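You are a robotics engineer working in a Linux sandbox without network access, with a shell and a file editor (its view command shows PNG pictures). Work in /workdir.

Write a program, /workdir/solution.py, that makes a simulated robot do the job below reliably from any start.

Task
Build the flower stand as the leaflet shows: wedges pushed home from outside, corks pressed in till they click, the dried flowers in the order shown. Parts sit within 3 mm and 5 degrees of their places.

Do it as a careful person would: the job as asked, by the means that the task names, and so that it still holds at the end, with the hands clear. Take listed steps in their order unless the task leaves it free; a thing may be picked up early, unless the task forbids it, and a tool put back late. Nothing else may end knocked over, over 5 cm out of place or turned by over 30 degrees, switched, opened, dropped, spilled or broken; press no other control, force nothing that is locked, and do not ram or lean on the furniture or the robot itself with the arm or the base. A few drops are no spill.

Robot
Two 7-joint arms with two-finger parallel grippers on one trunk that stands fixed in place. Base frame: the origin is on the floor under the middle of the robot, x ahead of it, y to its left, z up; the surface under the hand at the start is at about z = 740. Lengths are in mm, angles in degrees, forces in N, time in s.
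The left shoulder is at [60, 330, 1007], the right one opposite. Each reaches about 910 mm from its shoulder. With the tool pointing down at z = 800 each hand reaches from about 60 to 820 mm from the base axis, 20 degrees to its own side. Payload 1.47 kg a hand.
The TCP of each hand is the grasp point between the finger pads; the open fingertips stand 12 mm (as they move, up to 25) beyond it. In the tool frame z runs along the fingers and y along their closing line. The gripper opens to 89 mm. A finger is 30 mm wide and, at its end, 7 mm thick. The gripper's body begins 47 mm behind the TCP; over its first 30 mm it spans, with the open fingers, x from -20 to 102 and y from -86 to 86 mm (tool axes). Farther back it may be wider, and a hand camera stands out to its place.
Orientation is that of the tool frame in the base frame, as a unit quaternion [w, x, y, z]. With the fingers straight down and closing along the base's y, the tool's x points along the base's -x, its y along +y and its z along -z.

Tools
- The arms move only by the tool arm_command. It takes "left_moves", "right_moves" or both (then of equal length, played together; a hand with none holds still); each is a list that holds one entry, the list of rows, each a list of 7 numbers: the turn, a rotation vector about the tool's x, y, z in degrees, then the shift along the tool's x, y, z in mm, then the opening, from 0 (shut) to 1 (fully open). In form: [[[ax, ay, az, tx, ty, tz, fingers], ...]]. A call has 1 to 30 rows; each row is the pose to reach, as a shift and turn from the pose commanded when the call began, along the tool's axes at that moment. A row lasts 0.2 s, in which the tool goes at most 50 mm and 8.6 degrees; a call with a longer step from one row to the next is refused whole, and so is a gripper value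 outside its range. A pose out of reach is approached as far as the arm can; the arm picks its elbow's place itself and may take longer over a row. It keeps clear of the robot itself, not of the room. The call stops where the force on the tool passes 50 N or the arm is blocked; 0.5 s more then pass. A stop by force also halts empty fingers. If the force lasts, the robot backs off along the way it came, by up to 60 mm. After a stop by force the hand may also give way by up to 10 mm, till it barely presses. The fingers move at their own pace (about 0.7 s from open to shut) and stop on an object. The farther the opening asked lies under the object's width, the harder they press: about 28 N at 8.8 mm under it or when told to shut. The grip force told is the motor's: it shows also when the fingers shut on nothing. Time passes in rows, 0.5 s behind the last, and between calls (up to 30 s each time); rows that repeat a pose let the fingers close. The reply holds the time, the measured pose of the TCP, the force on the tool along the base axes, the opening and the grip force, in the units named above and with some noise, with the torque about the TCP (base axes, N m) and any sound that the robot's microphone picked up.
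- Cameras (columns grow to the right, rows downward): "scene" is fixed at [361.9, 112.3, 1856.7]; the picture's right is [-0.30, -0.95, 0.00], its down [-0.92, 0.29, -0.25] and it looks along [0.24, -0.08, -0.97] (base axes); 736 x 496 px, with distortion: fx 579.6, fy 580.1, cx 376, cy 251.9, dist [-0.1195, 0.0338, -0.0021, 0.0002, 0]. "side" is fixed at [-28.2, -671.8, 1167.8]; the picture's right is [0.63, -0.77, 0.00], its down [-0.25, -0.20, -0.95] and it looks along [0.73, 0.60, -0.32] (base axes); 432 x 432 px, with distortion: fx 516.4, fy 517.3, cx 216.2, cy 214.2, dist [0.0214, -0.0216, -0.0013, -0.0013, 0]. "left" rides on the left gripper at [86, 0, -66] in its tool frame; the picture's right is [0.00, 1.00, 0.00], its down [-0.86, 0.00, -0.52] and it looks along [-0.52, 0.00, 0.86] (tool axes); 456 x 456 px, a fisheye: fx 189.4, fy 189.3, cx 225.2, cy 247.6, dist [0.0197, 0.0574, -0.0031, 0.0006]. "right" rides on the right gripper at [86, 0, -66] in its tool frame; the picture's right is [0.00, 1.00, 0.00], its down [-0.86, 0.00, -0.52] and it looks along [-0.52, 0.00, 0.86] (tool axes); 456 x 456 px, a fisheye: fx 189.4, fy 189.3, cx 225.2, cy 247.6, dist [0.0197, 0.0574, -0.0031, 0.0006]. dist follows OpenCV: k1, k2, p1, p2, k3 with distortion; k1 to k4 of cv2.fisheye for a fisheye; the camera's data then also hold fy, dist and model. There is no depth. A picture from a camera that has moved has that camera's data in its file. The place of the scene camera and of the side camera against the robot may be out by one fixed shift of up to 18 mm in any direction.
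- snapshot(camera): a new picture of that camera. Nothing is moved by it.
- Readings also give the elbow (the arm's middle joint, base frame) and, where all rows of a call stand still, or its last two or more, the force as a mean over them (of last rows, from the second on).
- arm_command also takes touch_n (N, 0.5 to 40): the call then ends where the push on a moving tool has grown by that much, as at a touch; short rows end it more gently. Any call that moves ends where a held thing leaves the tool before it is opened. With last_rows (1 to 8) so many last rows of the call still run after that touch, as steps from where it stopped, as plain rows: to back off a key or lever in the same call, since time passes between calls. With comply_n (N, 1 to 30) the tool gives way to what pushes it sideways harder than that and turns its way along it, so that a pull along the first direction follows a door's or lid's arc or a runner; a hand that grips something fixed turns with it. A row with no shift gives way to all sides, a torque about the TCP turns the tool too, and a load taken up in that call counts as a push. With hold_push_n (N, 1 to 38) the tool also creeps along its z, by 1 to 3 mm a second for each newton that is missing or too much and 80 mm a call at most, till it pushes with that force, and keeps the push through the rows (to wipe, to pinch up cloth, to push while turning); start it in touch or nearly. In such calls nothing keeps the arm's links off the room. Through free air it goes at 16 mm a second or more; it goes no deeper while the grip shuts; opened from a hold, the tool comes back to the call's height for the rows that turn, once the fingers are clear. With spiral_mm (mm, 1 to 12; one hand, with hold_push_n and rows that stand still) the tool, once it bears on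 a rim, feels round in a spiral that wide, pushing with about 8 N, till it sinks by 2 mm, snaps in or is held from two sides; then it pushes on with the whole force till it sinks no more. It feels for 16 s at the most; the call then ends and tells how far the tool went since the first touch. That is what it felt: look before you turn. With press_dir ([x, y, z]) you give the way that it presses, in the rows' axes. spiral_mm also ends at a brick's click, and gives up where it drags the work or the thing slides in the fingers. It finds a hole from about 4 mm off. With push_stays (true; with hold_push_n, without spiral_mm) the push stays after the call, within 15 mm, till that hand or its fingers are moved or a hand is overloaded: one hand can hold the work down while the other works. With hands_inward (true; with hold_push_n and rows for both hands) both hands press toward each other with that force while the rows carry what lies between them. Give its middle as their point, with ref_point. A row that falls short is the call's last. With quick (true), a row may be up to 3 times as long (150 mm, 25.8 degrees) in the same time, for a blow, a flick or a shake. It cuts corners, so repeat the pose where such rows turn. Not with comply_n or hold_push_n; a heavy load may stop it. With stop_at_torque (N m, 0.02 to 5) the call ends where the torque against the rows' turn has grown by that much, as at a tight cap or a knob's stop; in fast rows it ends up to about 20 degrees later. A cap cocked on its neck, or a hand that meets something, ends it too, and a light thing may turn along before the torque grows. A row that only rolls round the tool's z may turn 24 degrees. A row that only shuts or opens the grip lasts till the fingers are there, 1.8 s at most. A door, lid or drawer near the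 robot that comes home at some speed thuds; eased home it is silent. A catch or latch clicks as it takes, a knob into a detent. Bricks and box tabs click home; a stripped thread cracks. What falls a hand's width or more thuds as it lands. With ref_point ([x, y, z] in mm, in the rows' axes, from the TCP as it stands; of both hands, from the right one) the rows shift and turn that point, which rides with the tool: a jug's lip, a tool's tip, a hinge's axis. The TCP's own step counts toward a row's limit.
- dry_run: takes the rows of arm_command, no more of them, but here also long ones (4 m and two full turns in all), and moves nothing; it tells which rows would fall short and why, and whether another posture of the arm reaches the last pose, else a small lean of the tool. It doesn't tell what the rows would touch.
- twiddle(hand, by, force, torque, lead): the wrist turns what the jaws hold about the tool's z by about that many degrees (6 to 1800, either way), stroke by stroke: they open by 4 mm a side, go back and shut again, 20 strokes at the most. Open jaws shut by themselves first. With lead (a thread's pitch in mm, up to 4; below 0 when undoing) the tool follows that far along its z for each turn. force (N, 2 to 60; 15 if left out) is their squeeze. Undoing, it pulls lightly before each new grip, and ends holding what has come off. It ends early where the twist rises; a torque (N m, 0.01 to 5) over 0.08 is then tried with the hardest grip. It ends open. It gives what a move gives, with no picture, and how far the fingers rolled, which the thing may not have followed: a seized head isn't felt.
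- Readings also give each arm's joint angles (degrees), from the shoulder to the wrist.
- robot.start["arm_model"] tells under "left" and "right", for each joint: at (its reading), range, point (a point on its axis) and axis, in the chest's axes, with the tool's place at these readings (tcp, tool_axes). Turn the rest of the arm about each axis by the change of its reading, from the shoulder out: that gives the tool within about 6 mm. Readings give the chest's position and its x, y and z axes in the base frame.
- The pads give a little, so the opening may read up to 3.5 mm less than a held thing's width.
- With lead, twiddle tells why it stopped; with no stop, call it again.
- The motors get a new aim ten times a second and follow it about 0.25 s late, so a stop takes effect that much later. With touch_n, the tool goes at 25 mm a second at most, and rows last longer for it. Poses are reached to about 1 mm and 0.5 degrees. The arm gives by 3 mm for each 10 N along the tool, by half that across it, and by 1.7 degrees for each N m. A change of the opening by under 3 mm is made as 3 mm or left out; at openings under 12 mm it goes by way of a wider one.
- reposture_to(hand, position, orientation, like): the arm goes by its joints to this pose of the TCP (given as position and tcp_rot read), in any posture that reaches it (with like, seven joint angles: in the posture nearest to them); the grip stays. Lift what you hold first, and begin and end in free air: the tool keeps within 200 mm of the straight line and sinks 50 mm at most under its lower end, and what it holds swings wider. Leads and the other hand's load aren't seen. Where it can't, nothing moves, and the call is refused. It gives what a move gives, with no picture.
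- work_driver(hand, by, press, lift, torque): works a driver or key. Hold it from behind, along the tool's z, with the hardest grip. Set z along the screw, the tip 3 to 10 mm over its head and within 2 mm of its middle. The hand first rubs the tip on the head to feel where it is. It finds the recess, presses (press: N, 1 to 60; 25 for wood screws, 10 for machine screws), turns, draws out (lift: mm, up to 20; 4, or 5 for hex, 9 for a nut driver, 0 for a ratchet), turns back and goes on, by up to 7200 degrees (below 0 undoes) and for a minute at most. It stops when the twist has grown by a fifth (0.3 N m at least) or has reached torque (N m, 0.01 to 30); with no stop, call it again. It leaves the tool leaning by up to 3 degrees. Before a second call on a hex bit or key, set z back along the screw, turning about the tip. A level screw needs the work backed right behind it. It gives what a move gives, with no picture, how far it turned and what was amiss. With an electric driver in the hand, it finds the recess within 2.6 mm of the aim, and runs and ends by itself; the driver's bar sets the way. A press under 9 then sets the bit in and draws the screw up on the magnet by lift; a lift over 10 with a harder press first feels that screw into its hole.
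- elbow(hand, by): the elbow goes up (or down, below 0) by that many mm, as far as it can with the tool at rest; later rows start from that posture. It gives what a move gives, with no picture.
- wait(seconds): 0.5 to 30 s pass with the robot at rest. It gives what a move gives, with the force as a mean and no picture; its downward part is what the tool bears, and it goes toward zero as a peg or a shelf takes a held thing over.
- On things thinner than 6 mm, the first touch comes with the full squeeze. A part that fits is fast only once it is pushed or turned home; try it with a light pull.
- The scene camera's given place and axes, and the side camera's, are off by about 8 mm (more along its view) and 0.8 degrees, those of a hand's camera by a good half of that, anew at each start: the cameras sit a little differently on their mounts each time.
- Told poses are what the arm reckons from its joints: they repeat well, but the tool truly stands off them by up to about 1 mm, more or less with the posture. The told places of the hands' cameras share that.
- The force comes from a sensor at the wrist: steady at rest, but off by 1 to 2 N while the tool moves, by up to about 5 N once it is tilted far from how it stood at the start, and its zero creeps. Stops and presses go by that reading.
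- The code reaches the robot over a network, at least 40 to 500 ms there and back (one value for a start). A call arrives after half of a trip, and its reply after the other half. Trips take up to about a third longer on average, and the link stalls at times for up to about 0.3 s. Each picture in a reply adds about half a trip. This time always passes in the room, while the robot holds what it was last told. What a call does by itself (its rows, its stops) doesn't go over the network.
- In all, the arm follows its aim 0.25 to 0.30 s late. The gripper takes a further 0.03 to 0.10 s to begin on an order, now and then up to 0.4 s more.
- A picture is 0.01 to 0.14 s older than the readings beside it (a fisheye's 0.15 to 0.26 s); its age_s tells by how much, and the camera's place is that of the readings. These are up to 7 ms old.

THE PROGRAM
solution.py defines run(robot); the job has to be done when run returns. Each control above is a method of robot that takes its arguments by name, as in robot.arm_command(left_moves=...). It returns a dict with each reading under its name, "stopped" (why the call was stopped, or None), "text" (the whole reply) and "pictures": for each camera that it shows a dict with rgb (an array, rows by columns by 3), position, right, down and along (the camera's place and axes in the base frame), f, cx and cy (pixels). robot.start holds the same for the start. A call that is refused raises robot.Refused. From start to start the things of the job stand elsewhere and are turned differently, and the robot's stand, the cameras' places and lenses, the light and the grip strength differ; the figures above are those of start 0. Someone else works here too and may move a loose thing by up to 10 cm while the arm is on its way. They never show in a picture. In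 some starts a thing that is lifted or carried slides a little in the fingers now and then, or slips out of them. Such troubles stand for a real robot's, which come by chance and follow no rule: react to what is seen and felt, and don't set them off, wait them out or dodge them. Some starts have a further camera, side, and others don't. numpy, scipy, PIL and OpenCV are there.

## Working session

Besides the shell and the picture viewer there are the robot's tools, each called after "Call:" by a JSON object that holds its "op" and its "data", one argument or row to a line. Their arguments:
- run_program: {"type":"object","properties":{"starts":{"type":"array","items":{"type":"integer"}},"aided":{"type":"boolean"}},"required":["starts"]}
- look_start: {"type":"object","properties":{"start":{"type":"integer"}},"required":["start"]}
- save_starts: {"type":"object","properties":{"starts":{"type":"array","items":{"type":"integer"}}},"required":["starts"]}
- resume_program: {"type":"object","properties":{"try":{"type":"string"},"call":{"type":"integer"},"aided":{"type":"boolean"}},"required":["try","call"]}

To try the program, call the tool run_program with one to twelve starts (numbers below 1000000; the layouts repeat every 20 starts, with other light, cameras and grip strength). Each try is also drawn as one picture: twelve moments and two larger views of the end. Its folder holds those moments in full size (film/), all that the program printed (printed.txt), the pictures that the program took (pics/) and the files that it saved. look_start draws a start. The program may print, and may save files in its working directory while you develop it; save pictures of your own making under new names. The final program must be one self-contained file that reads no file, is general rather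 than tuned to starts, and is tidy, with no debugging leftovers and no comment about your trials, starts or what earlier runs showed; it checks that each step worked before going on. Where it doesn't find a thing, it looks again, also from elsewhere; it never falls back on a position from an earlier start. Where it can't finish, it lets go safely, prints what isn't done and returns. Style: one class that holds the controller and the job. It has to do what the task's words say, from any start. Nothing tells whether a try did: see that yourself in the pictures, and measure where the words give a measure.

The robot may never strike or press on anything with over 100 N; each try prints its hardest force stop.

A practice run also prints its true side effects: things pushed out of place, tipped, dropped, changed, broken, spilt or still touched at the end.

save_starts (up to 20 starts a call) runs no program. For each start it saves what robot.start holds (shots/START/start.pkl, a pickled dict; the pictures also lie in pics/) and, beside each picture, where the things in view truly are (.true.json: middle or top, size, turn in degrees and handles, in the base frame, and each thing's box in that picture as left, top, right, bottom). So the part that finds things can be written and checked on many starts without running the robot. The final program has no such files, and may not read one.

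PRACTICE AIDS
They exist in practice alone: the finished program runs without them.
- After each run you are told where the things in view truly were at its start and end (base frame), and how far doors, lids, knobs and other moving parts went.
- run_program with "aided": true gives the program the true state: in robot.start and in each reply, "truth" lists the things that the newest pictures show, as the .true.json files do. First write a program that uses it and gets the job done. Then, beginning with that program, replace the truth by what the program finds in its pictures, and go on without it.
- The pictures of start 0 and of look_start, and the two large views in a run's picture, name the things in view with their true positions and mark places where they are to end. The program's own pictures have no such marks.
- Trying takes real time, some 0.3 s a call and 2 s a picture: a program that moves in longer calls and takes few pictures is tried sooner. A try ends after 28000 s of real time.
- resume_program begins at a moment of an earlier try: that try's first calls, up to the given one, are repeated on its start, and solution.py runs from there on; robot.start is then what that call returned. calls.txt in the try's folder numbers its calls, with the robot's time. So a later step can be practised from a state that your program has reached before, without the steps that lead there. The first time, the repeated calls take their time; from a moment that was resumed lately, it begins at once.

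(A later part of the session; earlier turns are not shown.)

```bash
cd /workdir; cat src/10_build.py src/15_free.py; cat tmp/end.py; sed -n 1,200p mock.py
```

```text
# ---------------------------------------------------------------- shapes

def oblong(size_x, size_y, z, x=0.0, y=0.0):
    return np.array([[x + i * size_x / 2, y + j * size_y / 2, z]
                     for i, j in ((-1, -1), (1, -1), (1, 1), (-1, 1))])


def circle(width, z, x=0.0, y=0.0):
    angles = np.linspace(0, 2 * np.pi, 24, endpoint=False)
    return np.c_[x + width / 2 * np.cos(angles), y + width / 2 * np.sin(angles), np.full(24, z)]


def scaled(ring, factor):
    return ring.mean(0) + factor * (ring - ring.mean(0))


def skin(rings):
    """The surface through the rings: its facets, and its outer edges.

    An edge holds its start, its end, and the normals and middles of the two facets that meet there.
    """
    a = np.array(rings, float)
    b = np.roll(a, -1, 1)
    normals = unit(np.cross(b[1:] - a[:-1], a[1:] - b[:-1]))
    facets = np.stack([a[:-1], b[:-1], b[1:], a[1:]], 2)
    middles = facets.mean(2)
    around = np.stack([a[1:-1], b[1:-1], normals[:-1], normals[1:], middles[:-1], middles[1:]], 2)
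    along = np.stack([a[:-1], a[1:], np.roll(normals, 1, 1), normals, np.roll(middles, 1, 1), middles], 2)
    edges = np.concatenate([around.reshape(-1, 6, 3), along.reshape(-1, 6, 3)])
    return Record(facets=facets.reshape(-1, 4, 3), edges=edges[dot(edges[:, 5] - edges[:, 4], edges[:, 2]) < -1e-3])


def body(*rings):
    return skin([scaled(rings[0], 0.01), *rings, scaled(rings[-1], 0.01)])


def turned(*profile):
    """A round body from pairs of width and height."""
    return body(*[circle(width, z) for width, z in profile])


def hole(ring, inward=-Z):
    rim = skin([scaled(ring, 1.8), ring, ring + 10 * inward]).edges
    return Record(facets=np.zeros((0, 4, 3)), edges=rim[np.abs(rim[:, 2] @ inward) > 0.9])


def block(size_x, size_y, bottom, top, x=0.0, y=0.0, round_off=False):
    """A box or an upright cylinder: its middle, its half sizes, and whether it is round."""
    return [x, y, (bottom + top) / 2, size_x / 2, size_y / 2, (top - bottom) / 2, round_off]


def rod(width, bottom, top):
    return block(width, width, bottom, top, round_off=True)


def block_body(solid):
    x, y, z, half_x, half_y, half_z, _ = solid
    return body(*[oblong(2 * half_x, 2 * half_y, z + side * half_z, x, y) for side in (-1, 1)])


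def surface(solids, spacing):
    """Points all over the faces of the blocks."""
    clouds = []
    for solid in np.array(solids, float):
        half = solid[3:6]
        ticks = [np.linspace(-1, 1, int(np.ceil(2 * size / spacing)) + 1) for size in half]
        for k in range(3):
            face = np.stack(np.meshgrid(*ticks[:k], [-1, 1], *ticks[k + 1:]), -1).reshape(-1, 3)
            if solid[6]:
                face[:, :2] /= np.maximum(1, norm(face[:, :2]))[:, None]
            clouds.append(solid[:3] + face * half)
    return np.unique(np.concatenate(clouds), axis=0)


def edge_samples(edges, spacing):
    counts = np.maximum(1, np.round(norm(edges[:, 1] - edges[:, 0]) / spacing)).astype(int)
    shares = np.concatenate([(np.arange(count) + 0.5) / count for count in counts])[:, None]
    edges = np.repeat(edges, counts, 0)
    tangents = unit(edges[:, 1] - edges[:, 0])
    return Record(points=edges[:, 0] + shares * (edges[:, 1] - edges[:, 0]), tangents=tangents, normals=edges[:, 2:4],
                  widths=2 * norm(np.cross(edges[:, 4:] - edges[:, :1], tangents[:, None])),
                  smooth=dot(edges[:, 2], edges[:, 3]) > 0.85)


def face_samples(facets, count=240):
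    """Points spread evenly over the facets, with normals as long as the area that each stands for."""
    normals = np.cross(facets[:, 2] - facets[:, 0], facets[:, 3] - facets[:, 1]) / 2
    areas, steps = np.cumsum(norm(normals)), np.arange(count) + 0.5
    chosen = np.searchsorted(areas, steps / count * areas[-1])
    u, v = (steps * 0.7549 % 1)[:, None], (steps * 0.5698 % 1)[:, None]
    a, b, c, d = facets[chosen].transpose(1, 0, 2)
    return Record(points=(a + u * (b - a)) * (1 - v) + (d + u * (c - d)) * v,
                  normals=unit(normals[chosen]) * areas[-1] / count)


def shape(colour, solids, bodies=None, holes=(), spacing=2.0, rests=(), order=1, levels=(0, 8)):
    """A thing's model: its edges and faces to see it by, and blocks for what it hides and touches.

    The rests are the ways in which it can lie other than upright, the levels the heights over the table at which it
    may do so; order counts the turns about z after which it looks the same.
    """
    skins = [*(bodies or map(block_body, solids)), *holes]
    facets = np.concatenate([each.facets for each in skins])
    corners = np.unique(facets.reshape(-1, 3).round(2), axis=0)
    middle = (corners.min(0) + corners.max(0)) / 2
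    span = norm(corners - middle).max()
    return Record(colour=colour, solids=np.array(solids, float), cloud=surface(solids, 2.0), corners=corners,
                  edges=edge_samples(np.concatenate([each.edges for each in skins]), spacing),
                  faces=face_samples(facets), middle=middle, span=span, radius=span,
                  rests=np.array([pose(), *rests]), levels=np.array(levels),
                  symmetries=np.array([turn(Z, 360 * k / order) for k in range(order)]))


def first_hit(solids, origin, rays, margin):
    """How far each ray goes before it meets one of the blocks, grown by margin."""
    result = np.full(len(rays), np.inf)
    steps = 1 / np.where(np.abs(rays.T) < 1e-6, 1e-6, rays.T)
    for solid in solids:
        start, half = origin - solid[:3], np.maximum(solid[3:6] + margin, 0.1)
        middle, span = -start[:, None] * steps, half[:, None] * np.abs(steps)
        enter, leave = (middle - span).max(0), (middle + span).min(0)
        if solid[6]:
            flat = rays[:, 0] ** 2 + rays[:, 1] ** 2 + 1e-12
            nearest = -rays[:, :2] @ start[:2] / flat
            chord = np.sqrt(np.maximum(nearest ** 2 + (half[0] ** 2 - start[:2] @ start[:2]) / flat, 0))
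            enter, leave = np.maximum(enter, nearest - chord), np.minimum(leave, nearest + chord)
        result = np.where((0 < enter) & (enter < leave) & (enter < result), enter, result)
    return result


def sample(picture, pixels):
    return cv2.remap(picture, pixels, None, cv2.INTER_LINEAR)


def freedom(members, frame, shifts, turns):
    """A way for things or views to move together in a fit, with the spread to expect along the frame's axes."""
    return Record(members=members, frame=frame, motion=pose(), spread=np.r_[shifts * np.ones(3), turns * np.ones(3)])


def among(thing, things):
    return any(thing is other for other in things)


# ---------------------------------------------------------------- the arms

JOINT_LIMITS = np.array([[-170, -110, -170, 24, -170, -85, -169], [170, 110, 170, 168, 170, 170, 169]])
EASY_JOINTS = np.array([[-120, -60, -70, 42, -95, 10, -150], [120, 75, 70, 150, 95, 130, 150]])
JOINT_WEIGHTS = np.array([0, 0, 1.2, 0, 0.5, 0, 0.02]) * 1e-4
WIDEST, STAND_OFF, ARMS_APART = 89.0, 60.0, 190.0
AT_EASE = {'left': tool_pose((260, 460, 1080), 215), 'right': tool_pose((260, -460, 1080), 145)}
SURVEYED = {'left': np.array([600.0, 280, 1030]), 'right': np.array([600.0, -280, 1030])}
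SURVEY_ROUND = np.array([(-130, -220, 0), (80, -190, 0), (120, 0, 0), (70, 200, 0), (-130, 220, 0)])
CAMERA_AND_WRIST = [block(34, 34, -80, -44, x=94), block(40, 30, -80, -60, x=58), block(30, 44, -128, -82, x=-47),
                    rod(100, -270, -150)]
ARM_GIRTH = np.array([(0, 0, -55), (45, 0, -35), (-45, 0, -35), (0, 45, -35), (0, -45, -35)])
OPEN_FINGERS = shape('black', [block(30, 8, -25, 9.7, y=y + 0.5) for y in (-48.6, 48.6)], spacing=1.5)
MAP_CORNER, MAP_SIZE = np.array([0, -800]), np.array([1000, 1600])


def fingertip(opening):
    """How far the fingertips stand beyond the TCP at this opening."""
    return np.sqrt(55 ** 2 - (opening / 2 - 9) ** 2) - 30


@lru_cache(maxsize=None)
def gripper_shape(opening):
    """Blocks for the finger plates and their ribs, then for the links and the body."""
    tip, half = fingertip(opening), opening / 2
    fingers = [(31, 7, tip - 42, tip, 3.5), (16, 7, tip - 42, tip - 6, 10.5), (32, 22, tip - 54, tip - 36, 12),
               (32, 38, -50, tip - 52, 19)]
    solids = [block(*sizes, y=side * (half + out)) for *sizes, out in fingers for side in (-1, 1)]
    return Record(solids=np.array([*solids, block(64, 106, -150, -47, x=7)]), middle=-50 * Z, radius=125.0)


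@lru_cache(maxsize=None)
def gripper_cloud(opening, shut_to, coming=0.0):
    """Points on all that the gripper sweeps as it comes so far along its axis and shuts to that width."""
    solids = np.r_[gripper_shape(opening).solids, CAMERA_AND_WRIST] + [0, 0, -coming / 2, 0, 0, coming / 2, 0]
    fingers = np.r_[solids[:4], gripper_shape(shut_to).solids[:2]]
    return np.r_[surface(fingers, 5.5), surface(solids[4:] + np.array([0, 0, 0, 3, 3, 3, 0]), 13)].astype(np.float32)


def cells(points):
    """Where the points fall in a flattened height map of square millimetres."""
    row, column = (np.clip(points[..., k] - MAP_CORNER[k], 0, MAP_SIZE[k] - 1).astype(np.int32) for k in (0, 1))
    return row * MAP_SIZE[1] + column
from replay import *
run=int(sys.argv[1])
for s in starts(run):
    R=kept(run,s); rows=[]
    for n,k in R.K.items():
        T=[t for v in k['views'][:1] for t in v['truth']]
        P=[t for t in T if t['name']=='stand plinth']
        if not P: continue
        F=pose(P[0]['centre'])@turn(Z,P[0]['yaw']); L=lambda t: carry(inverse(F),t['centre'])
        W=sorted([L(t) for t in T if t['name']=='wedge' and abs(t['centre'][2]-840)<2 and abs(L(t)[0])<125],key=lambda p:p[0])
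        if len(W)==2: rows.append((k['state']['time'],-W[0][0]-107,W[1][0]-107))
    a=np.array(rows); m=len(a)
    print(s,'wedge out, by fifths:',' '.join('%.1f/%.1f'%tuple(c[:,1:].mean(0)) for c in np.array_split(a,5)) if m>=5 else '', '| tilt',' '.join('%s %.0f'%(t['name'][:4],t['tilt']) for t in T if t['tilt']>1.5))
print(T[0],P[0])
"""kinematic mock.  usage: mock.py [fast] [trouble] starts..."""
import sys,os,pickle,time,types,copy,traceback
os.environ['OMP_NUM_THREADS']=os.environ['OPENBLAS_NUM_THREADS']='1'
sys.path.insert(0,'/workdir')
import numpy as np,cv2,build
cv2.setNumThreads(1)
np.set_printoptions(suppress=True,linewidth=200,precision=2)
S=types.ModuleType('S'); src=build.build(); fn=f'/workdir/tmp/sol{os.getpid()}.py'; open('/workdir/tmp/sol.py','w').write(src); exec(compile(src,'/workdir/tmp/sol.py','exec'),S.__dict__)
globals().update({k:v for k,v in vars(S).items() if not k.startswith('_')})
RGB=dict(oak=(190,148,95),walnut=(85,62,52),glass=(140,153,140),slate=(72,80,88),purple=(95,72,140),yellow=(215,175,35),crimson=(150,30,60),cream=(200,195,168))
def fine_solids(k):
    m=SHAPES[k]
    if k in FLOWERS:
        L=m.radius; h=L-m.neck; w=2*m.corners[:,0].max(); z=np.linspace(-1,1,11)
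        return np.array([rod(3,0,m.neck)]+[rod(w*np.sqrt(1-((a+b)/2)**2),m.neck+h/2*(1+a),m.neck+h/2*(1+b)) for a,b in zip(z,z[1:])],float)
    if k=='wedge': return np.array([block(14,6,0,20,x=7)]+[block(4,6,0,10+x/8,x=x) for x in range(-22,0,4)],float)
    if k=='post': return np.array([block(16,30,0,72),block(16,42,16,36),block(16,27,72,74),block(16,20,72,105.7),block(16,16,105,108)],float)
    if k=='tube': return np.array([rod(25,9,92),rod(22.5,4.5,9),rod(17,1,4.5),rod(11,0,1)],float)
    if k=='cork': return np.array([rod(28,0,11),rod(21,-7,0),rod(18.5,-10,-7)],float)
    return m.solids
FINE={k:fine_solids(k) for k in SHAPES}
def in_hole(k,p):
    x,y,z=p.T
    if k=='plinth': return (z>21.9)&((abs(abs(x)-104)<8.15)&(abs(y-18)<15.15)|(abs(x)<28.8)&(abs(y+38)<2.5))
    if 'rail' in k and 'tray' not in k: return (z>9.9)&((abs(abs(x)-104)<8.4)&(abs(y)<(15.3 if 'dark' in k else 10.2))|(np.hypot(abs(abs(x)-44)-22,y)<12.7))
    if k=='post': return (abs(x)>7.9)&(abs(y)<3.4)&(z>84)&(z<94.7)
    if k=='cork': return (z>10.9)&(np.hypot(x,y)<6.15)
    if k=='parts tray': 
        yy=abs(abs(y)-56)-28; return (z>19.9)&(np.hypot(x+35,yy)<9.75)|(z>38.9)&(np.hypot(x-35,yy)<12.9)
    return np.zeros(len(p),bool)
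TOL=dict(post=1.0,wedge=.6,tube=1.5,cork=2.5,sign=1.0,**{'dark rail':2.5,'pale rail':2.5},**{f:4.5 for f in FLOWERS})
def inside(solids,p,m):
    out=np.zeros(len(p),bool)
    for s in solids:
        d=abs(p-s[:3]); h=s[3:6]+m; i=(d<h).all(1)
        if s[6]: i&=np.hypot(d[:,0],d[:,1])<h[0]
        out|=i
    return out
def world(s):
    return [Record(kind=k,shape=SHAPES[k],pose=p,level=l,seat=None,home=False) for k,p,l in pickle.load(open(f'/workdir/tmp/world{s}.pkl','rb'))]
class Mock:
    class Refused(Exception): pass
    def __init__(s,n,fast,trouble):
        s.rng=np.random.default_rng(n); s.fast=fast; s.trouble=trouble; s.warn=[]
        s.start=pickle.load(open(f'/workdir/shots/{n%20}/start.pkl','rb')); s.k=StandBuilder(s); s.k.edge=s.edge=452. if n%20 in (2,10,17) else 400.; s.things=world(n%20); s.k.breadth=[y for t in s.things for y in carry(t.pose,t.shape.corners)[:,1]]; s.ground=s.k.relief([])[0]; s.plinth=s.things[0]
        s.T={h:s.k.tool(h) for h in HANDS}; s.q={h:s.k.joints(h) for h in HANDS}; s.w={h:88.8 for h in HANDS}; s.held=None; s.t=0; s.cpu=time.process_time(); s.used=0
        s.lens={h:dict(s.start['pictures'][h]) for h in HANDS}; s.mount={}; s.true={}; s.rays={}
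        for h in HANDS:
            s.k.take_view(h,s.lens[h]); s.mount[h]=s.k.mounts[h]; s.true[h]=s.mount[h]@pose(s.rng.normal(size=3)*2.5*(not fast))@turn(s.rng.normal(size=3)*.3*(not fast),1)
            l=s.lens[h]; px=np.stack(np.meshgrid(np.arange(456.),np.arange(456.)),-1); fl=(px-(l['cx'],l['cy']))/(l['f'],l['fy']); A=np.linspace(0,1.5,300)
            a=np.interp(norm(fl),A*np.polyval([*l['dist'][::-1],1],A**2),A)[...,None]; s.rays[h]=np.concatenate([unit(fl)*np.sin(a),np.cos(a)],-1).reshape(-1,3).astype(np.float32)
        s.start['pictures']={h:s.picture(h) for h in HANDS}; s.snapf=s.rng.uniform(14,44)
        s.victims=list(s.rng.choice(s.things[:3]+s.things[5:7]+s.things[11:21],2,replace=False)) if trouble else []
    def note(s,*a):
        m=' '.join(map(str,a)); s.b.log('MOCK',m)
        if 'load/table' not in m and not any('gripper/'+t.kind in m and t.seat is not None for t in s.things if t.kind in ('wedge','post',*FLOWERS)): s.warn.append('%.0f '%s.t+m)
    def picture(s,h):
        c=s.T[h]@s.mount[h]; l=dict(s.lens[h],position=c[:3,3],right=c[:3,0],down=c[:3,1],along=c[:3,2])
        if s.fast: return l
        c=s.T[h]@s.true[h]; e=c[:3,3]; R=s.rays[h]@c[:3,:3].T.astype(np.float32); D=(TABLE-e[2])/np.minimum(R[:,2],-1e-3); off=e[0]+D*R[:,0]<s.edge
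        im=np.where(off[:,None],np.float32([110,85,62]),np.float32([168,168,166])); D[off]=1e5
        g=Record(kind='g',pose=s.T[h],shape=gripper_shape(round(s.w[h])))
        for t in s.things+[g]:
            to=carry(t.pose,t.shape.middle)-e; near=np.flatnonzero(to@to-(t.shape.radius+4)**2<np.maximum(R@to.astype(np.float32),0)**2)
            if not len(near): continue
            o=carry(inverse(t.pose),e); r=R[near]@t.pose[:3,:3]
            for j,so in enumerate(FINE.get(t.kind,g.shape.solids[:8])):
                tt=so[:3]-o; m=np.flatnonzero(tt@tt-so[3:6]@so[3:6]<np.maximum(r@tt,0)**2)
                d=first_hit([so],o,r[m],0); k=d<D[near[m]]; m=m[k]; d=d[k]
                if not len(m): continue
                p=o+r[m]*d[:,None]; u=(p-so[:3])/so[3:6]; n=np.sign(u)*(abs(u)>=abs(u).max(1,keepdims=True))
                if so[6]: n=np.where(abs(u[:,2:])>.999,n*Z,unit(u*(1,1,0)))
                if t.kind in FLOWERS and j: n=unit(p-(0,0,(t.shape.neck+t.shape.radius)/2))
                sh=.72+.3*(n@t.pose[:3,:3].T@np.array([-.35,.3,.88])); sh=sh*np.where(in_hole(t.kind,p),.4,1)
                col=(35,35,35) if t is g else (110,120,70) if t.kind in FLOWERS and not j else RGB[t.shape.colour]
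                im[near[m]]=sh[:,None]*col; D[near[m]]=d
        im=cv2.GaussianBlur(im.reshape(456,456,3).astype(np.float32),(0,0),.7)+s.rng.normal(size=(456,456,1))*1.5
        l['rgb']=np.clip(im,0,255).astype(np.uint8); return l
    def tick(s,dt):
        s.t+=dt
    def enter(s):
        d=time.process_time()-s.cpu; s.used+=d; s.t+=d
    def truth(s):
        N={'plinth':'stand plinth','post':'stepped post','tube':'glass tube','sign':'slate sign',**{f:f+' stem' for f in FLOWERS}}
        return [dict(name=N.get(t.kind,t.kind),centre=carry(t.pose,(t.shape.corners.min(0)+t.shape.corners.max(0))/2),yaw=heading(t.pose[:,0]),tilt=np.degrees(np.arccos(np.clip(t.pose[2,2],-1,1)))) for t in s.things]
    def snapshot(s,camera):
        s.enter(); s.t+=.4; o=dict(pictures={camera:s.picture(camera)},truth=s.truth()); s.cpu=time.process_time(); return o
    def reply(s,stopped=None,**more):
        o=dict(stopped=stopped,time=s.t,**more)
        for h in HANDS:
            o.update({h+'_position':s.T[h][:3,3].round(1).tolist(),h+'_tcp_rot':np.roll(Rotation.from_matrix(s.T[h][:3,:3]).as_quat(),1).round(4).tolist(),h+'_wrist_force':[0,0,0],h+'_grip_width':round(s.w[h],1),h+'_joint angles':s.q[h].round(1).tolist()})
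        s.k.state=o; s.cpu=time.process_time(); return o
    def stand(s): return [s.plinth]+[t for t in s.things if t.seat is not None]
    def near_seat(s,t,P):
        if t.kind not in STEPS: return None
        st=STEPS[t.kind]; u=unit(st.entry)
        for k,seat in enumerate(st.seats):
            if any(o.seat==k and o.kind==t.kind and o is not t for o in s.things): continue
            off=inverse(s.plinth.pose@seat)@P; a=off[:3,3]@u
            if t.kind in FLOWERS:
                foot=off[:3,3]+off[:3,2]*max(0,100-a)
                if -5<a<115 and norm(foot[:2])<4.5 and off[2,2]>.99: return k,a,norm(foot[:2])
                continue
            sy=t.shape.symmetries[np.argmax([np.trace((off@y)[:3,:3]) for y in t.shape.symmetries])]; off=off@sy
            if len(t.shape.symmetries)>2: e=norm(off[:2,3])+(off[2,2]<.997)*9
            elif t.kind=='wedge': e=max(abs(carry(off,(-24,0,0))[1]),abs(off[2,3]-a*u[2])-1)+(norm(turn_between(off,pose()))>5)*9
            else: c=t.shape.corners[t.shape.corners[:,2]<1]; e=abs(carry(off,c)-c)[:,:2].max()+(off[2,2]<.997)*9
            if -5<a<norm(st.entry)+5 and e<TOL[t.kind]+(t.kind=='wedge' and a<15): return k,a,e
    def contact(s,h,T,w):
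        g=carry(T,bare(round(w))); H=s.held if s.held and s.held.hand==h else None; clouds=[('gripper',g,H.all if H else [])]
        if H and not H.drag:
            P=T@H.rel; t=H.all[0]; skip=[t]; ns=s.near_seat(t,P)
            if ns:
                skip+=s.stand()
                if ns[1]<-.2: return 'seat'
            if norm((P-H.origin)[:2,3])<3: skip+=H.touching
            clouds.append(('load',carry(P,t.shape.cloud[::3]),skip))
        if H and H.drag: clouds.append(('plinth',carry(T@H.rel@inverse(H.origin)@H.plinth,s.plinth.shape.cloud[::9])+Z,H.all))
        for name,c,skip in clouds:
            if ((c[:,2]<TABLE-.3)&(c[:,0]>s.edge)).any(): return name+'/table'
            if name!='plinth' and (c[:,2]<s.ground.ravel()[cells(c)]-1).any(): return name+'/ground'
            if ((c[:,0]>s.edge+480)&(c[:,2]<TABLE+1.7*(c[:,0]-s.edge-460))).any(): return name+'/leaflet'
            lo,hi=c.min(0),c.max(0)
            for t in s.things:
                m=carry(t.pose,t.shape.middle)
                if among(t,skip) or (m<lo-t.shape.span).any() or (m>hi+t.shape.span).any(): continue
                if inside(FINE[t.kind],carry(inverse(t.pose),c[norm(c-m)<t.shape.span+1]),-.35).any(): return name+'/'+t.kind
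    def set(s,h,T):
        s.T[h]=T; H=s.held
        if H and H.hand==h:
            M=T@H.rel@inverse(H.all[0].pose)
            for t in H.all: t.pose=M@t.pose
        for v in s.victims:
            if v.seat is None and not(H and among(v,H.all)) and norm(carry(v.pose,v.shape.middle)-T[:3,3])<130 and (v is s.plinth or abs(carry(v.pose,v.shape.corners)[:,2].min()-TABLE)<1) and not H:
                s.victims=[o for o in s.victims if o is not v]; G=s.stand() if v is s.plinth else [v]; free=s.k.free_table([t for t in s.things if not among(t,G)])
                for _ in range(200):
                    M=about(carry(v.pose,v.shape.middle),pose(np.r_[s.rng.uniform(-70,70,2),0])@turn(Z,s.rng.uniform(-30,30)))
                    if free[cells(carry(M@v.pose,v.shape.cloud[::5]))].min()>15:
                        for t in G: t.pose=M@t.pose
                        s.note('moved',v.kind); break
                break
    def drop(s,t):
        m=t.shape; ups=(m.rests[:,None]@m.symmetries)[...,2,:3].reshape(-1,3)
        if len(m.symmetries)>2: ups=(m.rests@turn(Z,180-heading(t.pose[2])))[:,2,:3]
        up=ups[np.argmax(ups@t.pose[2,:3])]
        if t.kind in('tube',*FLOWERS): up=ups[1]
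        t.pose=about(carry(t.pose,m.middle),tip_onto(t.pose[:3,:3]@up,Z))@t.pose; t.pose=moved(t.pose,Z*(TABLE-carry(t.pose,m.corners)[:,2].min())); t.level=True
        free=s.k.free_table([o for o in s.things if o is not t])
        for r in np.linspace(0,200,400):
            P=moved(t.pose,np.r_[s.rng.normal(size=2)*r,0])
            if free[cells(carry(P,m.cloud[::3]))].min()>3: t.pose=P; break
    def fingers(s,h,w):
        T=s.T[h]; H=s.held if s.held and s.held.hand==h else None
        if H:
            if w<=s.w[h]: return
            s.held=None; t=H.all[0]
            if H.drag: s.plinth.pose=moved(s.plinth.pose,Z*(TABLE-s.plinth.pose[2,3]))
            else:
                ns=s.near_seat(t,t.pose)
                if ns:
                    t.seat=ns[0]; t.home=False; t.pose=s.plinth.pose@STEPS[t.kind].seats[ns[0]]@shift(ns[1]*(t.kind=='wedge'))
                    if t.kind in FLOWERS: t.pose=t.pose@turn(X,1.5)
                    if t.kind=='wedge' and ns[1]>16: t.seat=None; s.drop(t); s.note('wedge fell')
                else:
                    low=carry(t.pose,t.shape.corners)[:,2].min()-TABLE
                    if low>8: s.note('dropped',t.kind,round(low))
                    s.drop(t)
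        elif w<s.w[h]-1:
            got=[]
            for t in s.things:
                p=carry(inverse(T)@t.pose,t.shape.cloud); k=(abs(p[:,0])<15)&(abs(p[:,1])<s.w[h]/2+.5)&(p[:,2]<fingertip(np.minimum(2*abs(p[:,1]),88)))&(p[:,2]>-20)
                if k.any() and abs(p[k,1]).max()>w/2: got.append((t,p[k]))
            kinds=sorted(t.kind for t,_ in got)
            if kinds==['post','wedge']:
                t=[t for t,_ in got if t.kind=='wedge'][0]; t.home=True; t.pose=s.plinth.pose@STEPS['wedge'].seats[t.seat]; w=30
            elif got:
                if len(got)>1: s.note('gripped several',kinds)
                t,p=max(got,key=lambda g:len(g[1])); rel=inverse(T)@t.pose; c=p.mean(0); loc=carry(inverse(rel),p)
                if len(t.shape.symmetries)<3: a=rel[:3,np.argmax(abs(rel[1,:3]))]; a=a*np.sign(a[1]); rel=about(c,tip_onto(a,Y))@rel
                else: a=rel[:3,2]; rel=about(c,tip_onto(a,unit(a*(1,0,1))))@rel
                y=carry(rel,loc)[:,1]; w=np.ptp(y); rel=shift(y=-(y.max()+y.min())/2)@rel; drag=t.seat is not None and t.kind=='post' and not any(o.seat is not None and 'rail' in o.kind for o in s.things)
                touching=[o for o in s.things if o is not t and inside(FINE[o.kind],carry(inverse(o.pose),carry(t.pose,t.shape.cloud)),2).any()]
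                s.held=Record(hand=h,all=[t]+[o for o in s.stand() if o is not t]*drag,rel=rel,drag=drag,origin=t.pose,touching=touching,plinth=s.plinth.pose)
                if not drag: t.seat=None
                s.set(h,T)
        s.w[h]=w
    def arms(s,h):
        s.k.state=dict(s.k.state,**{other_hand(h)+'_joint angles':s.q[other_hand(h)]}); d=s.k.nearness(h,s.q[h][None])[0]
        if d<150: return 'arms %.0f'%d
        if s.k.arm_room(s.ground,h,s.q[h][None])[0]<0: return 'forearm/table'
    def arm_command(s,touch_n=None,hold_push_n=None,press_dir=None,spiral_mm=None,**kw):
        s.enter(); (key,rows),=kw.items(); h=key[:-6]; rows=np.array(rows[0]); assert 1<=len(rows)<=30 and (rows[:,6]>=0).all() and (rows[:,6]<=1).all()
        start=s.T[h]; P=[start]+[start@pose(r[3:6])@turn(r[:3],1) for r in rows]; stopped=None; more={}; seen=set(); s.t+=.9
        for a,b in zip(P,P[1:]):
            if apart(a,b)>50 or norm(turn_between(a,b))>8.6: s.note('REFUSED step'); s.cpu=time.process_time(); raise s.Refused('step')
        if not s.fast or 1: P=[start]+[moved(p,s.rng.normal(size=3)*.15) for p in P[1:]]
        if hold_push_n:
            H=s.held; s.t+=1.5
            if spiral_mm and H:
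                s.t+=8; t=H.all[0]; s.note('spiral',t.kind)
```

```bash
cd /workdir; diff -r src src_bak6 && echo same; sed -n 200,300p mock.py; ./py tmp/end.py 11
```

```text
same
                s.t+=8; t=H.all[0]; s.note('spiral',t.kind)
                for _ in range(400):
                    T=moved(start,np.r_[s.rng.uniform(-3,3,2),0]); ns=s.near_seat(t,T@H.rel)
                    if ns: s.set(h,moved(T,-Z*ns[1])); break
            else:
                for t in s.things:
                    if t.kind=='cork' and t.seat is not None and norm(carry(t.pose,11*Z)-carry(start,25*Z))<14 and hold_push_n>=min(s.snapf,38) and not t.home: t.home=True; more['heard']='snap'
            return s.reply(None,**more)
        if s.held and s.trouble and not s.held.drag and apart(start,P[-1])>30 and s.rng.random()<.03 and not s.near_seat(s.held.all[0],s.held.all[0].pose):
            t=s.held.all[0]
            if s.rng.random()<.5: s.held=None; s.drop(t); s.w[h]=0; s.note('slipped',t.kind); return s.reply('left the tool')
            s.held.rel=about(15*Z,shift(*s.rng.normal(size=3)*(2,0,2))@turn(Y,s.rng.normal()*4))@s.held.rel; s.note('slid',t.kind)
        for a,b,r in zip(P,P[1:],rows):
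            s.t+=.2; q,c=s.k.postures(h,[b],s.q[h])
            if np.isinf(c[0]): s.note('fell short',h,b[:3,3].round(),s.q[h].round()); break
            if abs(q[0]-s.q[h]).max()>40: s.note('joint leap',abs(q[0]-s.q[h]).round())
            s.q[h]=q[0]; n=int(apart(a,b)/(.7 if touch_n else 12))+1
            for k in range(n):
                T=blend(a,b,(k+1)/n); c=s.contact(h,T,s.w[h])
                if c=='load/post' and s.held.all[0].kind=='wedge' and touch_n:
                    for t in s.stand(): t.pose=moved(t.pose,(T-s.T[h])[:3,3]*(1,1,0))
                    c='pushes stand'
                elif c and touch_n:
                    stopped='force changed: '+c; break
                if c and c not in seen and c!='seat': seen.add(c); s.note('HIT',c,T[:3,3].round())
                s.set(h,T)
            c=s.arms(h)
            if c and c[:4] not in seen: seen.add(c[:4]); s.note('HIT',c)
            if stopped: break
            w0=s.w[h]; s.fingers(h,r[6]*89)
            if s.w[h]>w0+1:
                c=s.contact(h,s.T[h],s.w[h])
                if c: s.note('OPEN HIT',c)
        return s.reply(stopped)
    def reposture_to(s,hand,position,orientation,like):
        s.enter(); T=pose(position,Rotation.from_quat(np.roll(orientation,-1)).as_matrix()); q,c=s.k.postures(hand,[T],np.array(like))
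        if np.isinf(c[0]) or s.rng.random()<.05: s.cpu=time.process_time(); raise s.Refused('reach')
        Q=np.linspace(s.q[hand],q[0],30); seen=set(); s.t+=2+abs(q[0]-s.q[hand]).max()/60
        for j,P in zip(Q[1:],s.k.tool_poses(hand,Q[1:])):
            s.q[hand]=j; c=s.contact(hand,P,s.w[hand]) or s.arms(hand)
            if c and c[:4] not in seen: seen.add(c[:4]); s.note('HIT (reposture)',c)
        s.set(hand,T); return s.reply()
import functools
@functools.lru_cache(None)
def bare(w): so=np.r_[gripper_shape(w).solids,CAMERA_AND_WRIST]; return np.r_[surface(so[:4],4),surface(so[4:],10)]
class Fast(StandBuilder):
    def twin(s,t): return s.robot.things[[t is o for o in s.things].index(True)]
    def take(s,t):
        o=s.twin(t); P=o.pose@t.shape.symmetries
        if t.pose is not None and len(P)>2: P=[o.pose@turn(Z,heading((inverse(o.pose)@t.pose)[:,0]))]
        t.pose=P[0] if t.pose is None else max(P,key=lambda p:np.trace(p[:3,:3].T@t.pose[:3,:3])); t.level=o.level
    def calibrate(s,v): s.edge=s.robot.edge
    def recheck(s,v):
        for t in s.obstacles():
            if not among(t,s.stand()) and apart(t.pose,s.twin(t).pose)>10: s.lose(t)
    def fill(s,t,v): return 1 if apart(t.pose,s.twin(t).pose)<10 else -1
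    def find_lost(s,*a):
        for t in s.things:
            if t.pose is None: s.take(t)
    def confirm(s,t,v):
        b=t.pose; s.take(t)
        if apart(b,t.pose)>4: s.lose(t); raise RuntimeError('moved')
    def sight(s,v,*g):
        s.take(s.plinth)
        for t in s.stand(): t.edges=1
        for t in s.stand()[1:]: t.pose=s.twin(t).pose if t.kind=='wedge' else s.nominal(t.kind,t.seat)
        if s.load: s.take(s.load.thing); s.load.grasp.pose=inverse(s.load.thing.pose)@s.tool(s.load.hand)
        return True
    def keep(s,*a,**k): s.truth=[]
    def report(s,*a): pass
    def next_step(s):
        if s.setbacks>(12 if s.robot.trouble else 5): s.setbacks=np.inf; raise RuntimeError('mock limit')
        return StandBuilder.next_step(s)
if __name__=='__main__':
    fast='fast' in sys.argv; trouble='trouble' in sys.argv
    for n in [int(a) for a in sys.argv[1:] if a.isdigit()]:
        d=f'/workdir/tmp/mock{n}'; os.makedirs(d,exist_ok=True); os.chdir(d); t0=time.time()
        m=Mock(n,fast,trouble); m.b=b=(Fast if fast else StandBuilder)(m)
        if 'signdrop' in sys.argv: t=m.things[-1]; t.pose=pose((600,0,760))@turn(Z,m.rng.uniform(0,360))@turn(X,90); m.drop(t)
        try: b.build()
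        except Exception: print(traceback.format_exc()[-900:])
        L=open('log.txt').read().splitlines()
        print(f'== {n}: sim {m.t:.0f}s cpu {m.used:.0f} real {time.time()-t0:.0f} calls {b.calls} missing',[t.kind for t in m.things if t.kind in STEPS and (t.seat is None or t.kind in('wedge','cork') and not t.home)],'parks',sum('park [' in l for l in L))
        print('   ',' | '.join(m.warn[:14])); print('   ',' | '.join(l.replace('SETBACK ','').strip() for l in L if 'SETBACK' in l)[:600],flush=True)
61 wedge out, by fifths: 0.1/1.8 0.7/-0.6 0.5/-0.6 0.4/0.6 0.2/1.8 | tilt bill 5 glob 5 bunn 3
62 wedge out, by fifths: 1.6/0.2 0.2/0.2 -0.0/0.2 -0.1/0.6 0.1/0.5 | tilt lave 2 bill 5 glob 5 bunn 4
63 wedge out, by fifths: 0.8/3.1 0.4/0.3 0.8/0.5 1.2/0.3 0.4/0.9 | tilt glas 2 lave 4 bill 3 glob 5 bunn 3
68 wedge out, by fifths: 0.0/1.4 0.0/0.7 0.5/0.9 0.8/0.8 0.0/1.0 | tilt lave 6 bill 2 glob 5 bunn 3
72 wedge out, by fifths: 0.3/1.5 0.8/0.3 0.2/1.0 1.2/0.8 2.9/-0.1 | tilt lave 2 bill 6 glob 6 bunn 3
73 wedge out, by fifths: 2.4/0.2 0.5/-0.6 0.9/0.3 1.3/-0.4 0.8/0.4 | tilt lave 4 bill 5 glob 5 bunn 3
74 wedge out, by fifths: 0.0/2.5 -0.0/0.8 0.0/0.7 0.0/1.0 -0.2/1.9 | tilt lave 2 bill 5 glob 4 bunn 6
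75 wedge out, by fifths: 1.8/0.2 -0.0/-0.4 0.5/0.6 1.1/-0.4 0.8/-0.4 | tilt lave 3 bill 5 glob 5 bunn 5
76 wedge out, by fifths: 2.5/-0.2 2.0/-0.8 1.3/0.6 1.7/3.9 1.9/3.4 | tilt lave 6 bill 5 glob 5 bunn 5
77 wedge out, by fifths: 0.5/0.1 0.8/-0.4 0.6/0.5 1.7/0.9 1.5/0.6 | tilt lave 2 bill 5 glob 6 bunn 3
78 wedge out, by fifths: 1.0/0.7 -0.2/0.7 -0.2/0.7 -0.2/0.7 -0.3/0.7 | tilt lave 2 bill 5 glob 4 bunn 2
79 wedge out, by fifths: 1.7/0.6 0.0/0.7 1.3/0.8 0.3/1.4 0.3/1.4 | tilt lave 3 bill 4 glob 5 bunn 5
{'name': 'stand plinth', 'centre': [470.0, 72.0, 751.0], 'size': [244.0, 100.0, 22.0], 'yaw': -97.0, 'tilt': 0, 'foot_top_z': [740.0, 762.0]} {'name': 'stand plinth', 'centre': [470.0, 72.0, 751.0], 'size': [244.0, 100.0, 22.0], 'yaw': -97.0, 'tilt': 0, 'foot_top_z': [740.0, 762.0]}
```

```bash
cd /workdir; cat tmp/v.py; cat replay.py; grep -n "skipped" runs/011_*/log.txt | awk -F: '{print $1}' | uniq -c; ls runs | tail -14; grep -n -i "wedge" runs/011_*79*/log.txt | cut -c1-200 | sed -n 1,40p
```

```text
"""v.py run start keep [r] : shows the views of a kept moment with the model"""
from replay import *
run,s=int(sys.argv[1]),int(sys.argv[2]); ims=[]
for a in sys.argv[3:]:
    if a=='plain': continue
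    b,views,k=restore(run,s,int(a))
    for v in views: ims.append(label(show(b,v,plain='plain' in sys.argv),'%d k%s %s'%(s,a,k['tag'])))
save(ims[:9],3)
"""rebuilds the builder's state at a kept moment of a real run"""
import sys,os,pickle,glob,re,types,json,copy,functools
os.environ['OMP_NUM_THREADS']=os.environ['OPENBLAS_NUM_THREADS']='1'
sys.path.insert(0,'/workdir')
import numpy as np,cv2,build
cv2.setNumThreads(1)
np.set_printoptions(suppress=True,linewidth=200,precision=2)
S=types.ModuleType('S'); src=build.build(); open('/workdir/tmp/sol.py','w').write(src); exec(compile(src,'/workdir/tmp/sol.py','exec'),S.__dict__)
globals().update({k:v for k,v in vars(S).items() if not k.startswith('_')})
from cam import tile,grid
from dev import overlay
NAMES={'plinth': 'stand plinth', 'post': 'stepped post', 'tube': 'glass tube', 'sign': 'slate sign', **{f: f + ' stem' for f in FLOWERS}}
@functools.lru_cache(None)
def kept(run,s):
    d=f'/workdir/runs/{run:03d}_start{s}'; f=open(d+'/kept.pkl','rb'); K={}
    while True:
        try: k=pickle.load(f); K[k['n']]=k
        except Exception: break
    calls=[int(m) for m in re.findall(r'#(\d+) look',open(d+'/log.txt').read())]
    pics=sorted([p for p in glob.glob(d+'/pics/*.png') if not os.path.basename(p).startswith('000')],key=lambda p:int(os.path.basename(p).split('_')[0]))
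    return Record(dir=d,K=K,pics=dict(zip(calls,pics)),n=(len(calls),len(pics)))
def starts(run): return sorted(int(d.split('start')[1]) for d in glob.glob(f'/workdir/runs/{run:03d}_start*'))
@functools.lru_cache(None)
def start0(l): return pickle.load(open(f'/workdir/shots/{l}/start.pkl','rb'))
class Quiet(StandBuilder):
    verbose=False
    def log(s,*a):
        s.lines.append(' '.join(map(str,a)))
        if s.verbose: print(*a)
    def keep(s,tag,views,**k): s.truth=[t for v in views for t in v.truth]
def restore(run,s,n,cls=Quiet):
    R=kept(run,s); k=R.K[n]; b=cls(Record(start=start0(s%20))); b.lines=[]
    b.mounts,b.whites=dict(k['mounts']),dict(k['whites']); b.breadth=list(k.get('breadth') or [y for t in k['things'] if t['pose'] is not None for y in carry(t['pose'],SHAPES[t['kind']].corners)[:,1]]); views=[]; b.edge=k.get('edge') or (452. if s%20 in (2,10,17) else 400.)
    for v in k['views']:
        p=R.pics[v['call']] if v['call'] else f"{R.dir}/pics/000_{v['hand']}.png"; h=v['hand']
        b.state={h+'_position':v['tool'][:3,3],h+'_tcp_rot':np.roll(Rotation.from_matrix(v['tool'][:3,:3]).as_quat(),1),h+'_grip_width':v['width']}
        w=b.take_view(h,dict(v['lens'],rgb=cv2.imread(p)[...,::-1].copy())); w.truth=v['truth']; w.call=v['call']; views.append(w)
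    b.state=k['state']; b.openings=dict(k['openings'])
    for t,o in zip(b.things,k['things']): vars(t).update(copy.deepcopy(o))
    if k['load']:
        l=k['load']; b.load=Record(**{'handicap':0,**l,'thing':b.things[l['thing']],'grasp':Record(**l['grasp'])})
    b.truth=[t for v in views for t in v.truth]
    return b,views,k
def centre(t): c=t.shape.corners; return carry(t.pose,(c.min(0)+c.max(0))/2)
def true_of(b,t):
    T=[x for x in b.truth if x['name']==NAMES.get(t.kind,t.kind)]
    return min(T,key=lambda x:norm(centre(t)-x['centre'])) if T else None
def show(b,v,things=None,at=None,r=110,size=456,plain=False):
    things=b.known() if things is None else things
    E=[] if plain else [b.visible_edges(v,t,b.known(t)) for t in things]; E=[e for e in E if len(e.chosen)]
    for e in E: b.measure_edges(e,1.5,e.thing.kind=='tube')
    return overlay(b,v,E,size/456,None if at is None else (b.project(v,np.asarray(at,float)),r),size)
def save(ims,cols=3,name='o'):
    h=max(i.shape[0] for i in ims); w=max(i.shape[1] for i in ims); rows=(len(ims)+cols-1)//cols; o=np.zeros((rows*h,min(cols,len(ims))*w,3),np.uint8)
    for k,i in enumerate(ims): o[k//cols*h:k//cols*h+i.shape[0],k%cols*w:k%cols*w+i.shape[1]]=i
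    cv2.imwrite(f'/workdir/tmp/{name}.png',o)
def label(im,t): cv2.putText(im,str(t),(4,16),0,.5,(0,0,0),3); cv2.putText(im,str(t),(4,16),0,.5,(255,255,255),1); return im
def logstate(run,s,t):
    """joints and widths of both hands as last logged before time t"""
    out={}
    for l in open(f'/workdir/runs/{run:03d}_start{s}/log.txt'):
        m=re.match(r'\s*([\d.]+)\s+#(\d+) ([lr]) (\w+).*?J \[([^\]]*)\].* w ([\d.]+)',l)
        if m and float(m[1])<=t: out[HANDS[m[3]=='r']]=(np.array(m[5].split(),float),float(m[6]))
    return out
def put(b,h,q,w):
    T=b.tool_poses(h,q[None])[0]; b.state=dict(b.state,**{h+'_position':T[:3,3],h+'_tcp_rot':np.roll(Rotation.from_matrix(T[:3,:3]).as_quat(),1),h+'_grip_width':w,h+'_joint angles':q})
      2 runs/011_start61/log.txt
      7 runs/011_start62/log.txt
      4 runs/011_start63/log.txt
      2 runs/011_start68/log.txt
      2 runs/011_start72/log.txt
      3 runs/011_start73/log.txt
      1 runs/011_start74/log.txt
      6 runs/011_start75/log.txt
      3 runs/011_start76/log.txt
      2 runs/011_start78/log.txt
      8 runs/011_start79/log.txt
010_start58
010_start71
011_start61
011_start62
011_start63
011_start68
011_start72
011_start73
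011_start74
011_start75
011_start76
011_start77
011_start78
011_start79
66:  33.9 search wedge 156 105 [ 451.5 -166.6  743. ] fill 0.84 edges 0.64 True
67:  33.9 search wedge 51 51 [ 497.5 -219.6  758. ] fill 0.38 edges 0.57 True
69:  33.9   survey plinth (656.2 94.6 751.1) y166 t0L ERR[0.2 0.6 0.1 y-0 t0] | pale rail (625.7 351.9 762.5) y168 t1 ERR[0.7 0.9 1.5 y0 t1] | dark rail (642.9 434.9 763.5) y-12 t1L ERR[-0.1 0.9 2.5 y
245: 230.6 search wedge 62 57 [ 451.9 -166.9  743.1] fill 0.69 edges 0.68 True
246: 230.6   inspect wedge (451.9 -166.9 743.1) y-69 t90L ERR[0.9 -0.9 0.1 y0 t0]
256: 246.5 search wedge 66 61 [ 498.2 -220.1  759. ] fill 0.44 edges 0.59 False
257: 246.5   inspect wedge (498.2 -220.1 759.0) y167 t0 ERR[1.2 -1.1 1.0 y0 t0]
258: 246.5 PLAN wedge right seat 0 cost 5.3 grasp 0  [ 498. -220.  759.] 
262: 251.3 confirm wedge edges 0.66 fill 0.49 moved 0.4
263: 251.3   confirm wedge (498.5 -220.3 758.8) y167 t0 ERR[1.5 -1.3 0.8 y0 t0]
272: 263.3   sight plinth (474.3 90.0 751.4) y-96 t0L ERR[1.3 -1.0 0.4 y-0 t0] | wedge (474.8 -51.2 841.8) y-96 t0 ERR[1.8 -0.2 0.8 y-0 t0]
278: 264.6   sight plinth (474.2 90.1 751.4) y-96 t0L ERR[1.2 -0.9 0.4 y-0 t0] | wedge (477.3 -52.1 843.3) y-96 t0 ERR[1.3 -0.1 1.3 y-0 t-1]
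285: 268.1   sight plinth (474.5 90.5 751.5) y-96 t0L ERR[1.5 -0.5 0.5 y-0 t0] | wedge (479.1 -25.1 841.2) y-96 t0 ERR[1.1 -0.1 1.2 y-0 t-1]
286: 268.1 wedge out 7.2 rise 0.0 [0. 0.]
291: 271.1   sight plinth (474.8 90.7 751.4) y-97 t0L ERR[1.8 -0.3 0.4 y-1 t0] | wedge (479.3 -24.1 841.2) y-97 t0 ERR[1.3 0.9 1.2 y-1 t0]
297: 276.3   sight plinth (474.1 90.6 751.6) y-96 t0L ERR[1.1 -0.4 0.6 y-0 t0] | wedge (479.0 -25.7 841.4) y-96 t0 ERR[1.0 -0.7 1.4 y-0 t0]
307: 287.1   sight plinth (474.3 90.8 751.2) y-97 t0L ERR[1.3 -0.2 0.2 y-1 t0] | wedge (479.7 -17.8 840.5) y-96 t0 ERR[0.7 -0.8 0.5 y0 t0]
309: 287.1 way out wedge 1687 [3.4] []
310: 287.1 PLAN wedge left seat None cost 31.3 grasp 68 loose [ 452. -167.  743.] park [ 439. -152.  740.]
316: 310.1 confirm wedge edges 0.67 fill 0.34 moved 1.3
317: 310.1   confirm wedge (450.7 -166.3 743.1) y-69 t90L ERR[-0.3 -0.3 0.1 y0 t0]
341: 353.8 search wedge 61 53 [ 440.4 -159.   750. ] fill 0.59 edges 0.66 True
342: 353.8   inspect wedge (440.4 -159.0 750.0) y93 t0L ERR[1.4 -1.0 0.0 y0 t0]
343: 353.8 PLAN wedge right seat 1 cost 2.7 grasp 6  [ 440. -159.  750.] 
347: 357.8 confirm wedge edges 0.71 fill 0.56 moved 0.8
348: 357.8   confirm wedge (441.1 -158.5 750.1) y93 t0L ERR[2.1 -0.5 0.1 y-0 t0]
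366: 373.4   sight plinth (471.5 68.8 751.0) y-97 t0L ERR[1.5 -1.2 -0.0 y0 t0] | wedge (504.2 203.1 840.9) y83 t0L ERR[2.2 0.1 1.9 y0 t-2]
367: 373.4 wedge out 30.3 rise 0.0 [0. 0.]
392: 385.3   sight plinth (471.6 68.8 751.1) y-97 t0L ERR[1.6 -1.2 0.1 y-0 t0] | wedge (503.1 180.1 842.8) y83 t0L ERR[2.1 0.1 1.8 y0 t-2]
393: 385.3 wedge out 7.4 rise 2.3 [0. 0.]
398: 388.2   sight plinth (471.2 68.9 751.2) y-97 t0L ERR[1.2 -1.1 0.2 y-0 t0] | wedge (475.7 -39.5 840.4) y-97 t0 ERR[1.7 -0.5 0.4 y-0 t0]
404: 393.6   sight plinth (470.9 68.9 751.4) y-97 t0L ERR[0.9 -1.1 0.4 y-0 t0] | wedge (475.4 -41.1 840.9) y-97 t0 ERR[1.4 -2.1 0.9 y-0 t0]
414: 404.8   sight plinth (471.3 69.1 751.3) y-97 t0L ERR[1.3 -0.9 0.3 y0 t0] | wedge (476.0 -40.8 840.8) y-97 t0 ERR[2.0 -2.8 0.8 y1 t0]
421: 408.9   sight plinth (471.1 70.2 751.6) y-97 t0L ERR[1.1 0.2 0.6 y-0 t0] | wedge (475.5 -38.9 840.7) y-98 t1 ERR[1.5 -0.9 0.7 y0 t1]
431: 420.6   sight plinth (470.7 70.0 751.5) y-97 t0L ERR[0.7 0.0 0.5 y-0 t0] | wedge (474.9 -39.6 840.4) y-97 t1 ERR[0.9 -0.6 0.4 y0 t1]
474: 477.6   sight plinth (470.8 69.1 751.3) y-97 t0L ERR[0.8 -0.9 0.3 y-0 t0] | wedge (475.2 -40.3 840.5) y-97 t0 ERR[1.2 -1.3 0.5 y-0 t0]
499: 507.6   sight plinth (470.9 69.4 751.3) y-97 t0L ERR[0.9 -0.6 0.3 y-0 t0] | wedge (475.3 -38.8 840.5) y-97 t0 ERR[1.3 0.2 0.5 y-0 t0]
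559: 581.6   sight plinth (470.7 69.2 751.3) y-97 t0L ERR[0.7 -0.8 0.3 y-0 t0] | wedge (475.5 -40.1 840.6) y-97 t0 ERR[1.5 -1.1 0.6 y0 t0]
583: 606.3   sight plinth (470.4 69.3 751.1) y-97 t0L ERR[0.4 -0.7 0.1 y-0 t0] | wedge (475.2 -39.7 840.3) y-97 t0 ERR[1.2 -0.7 0.3 y0 t0]
636: 679.1   sight plinth (470.4 69.0 751.2) y-97 t0L ERR[0.4 -1.0 0.2 y-0 t0] | wedge (475.1 -40.0 840.4) y-97 t0 ERR[1.1 -1.0 0.4 y0 t0]
```

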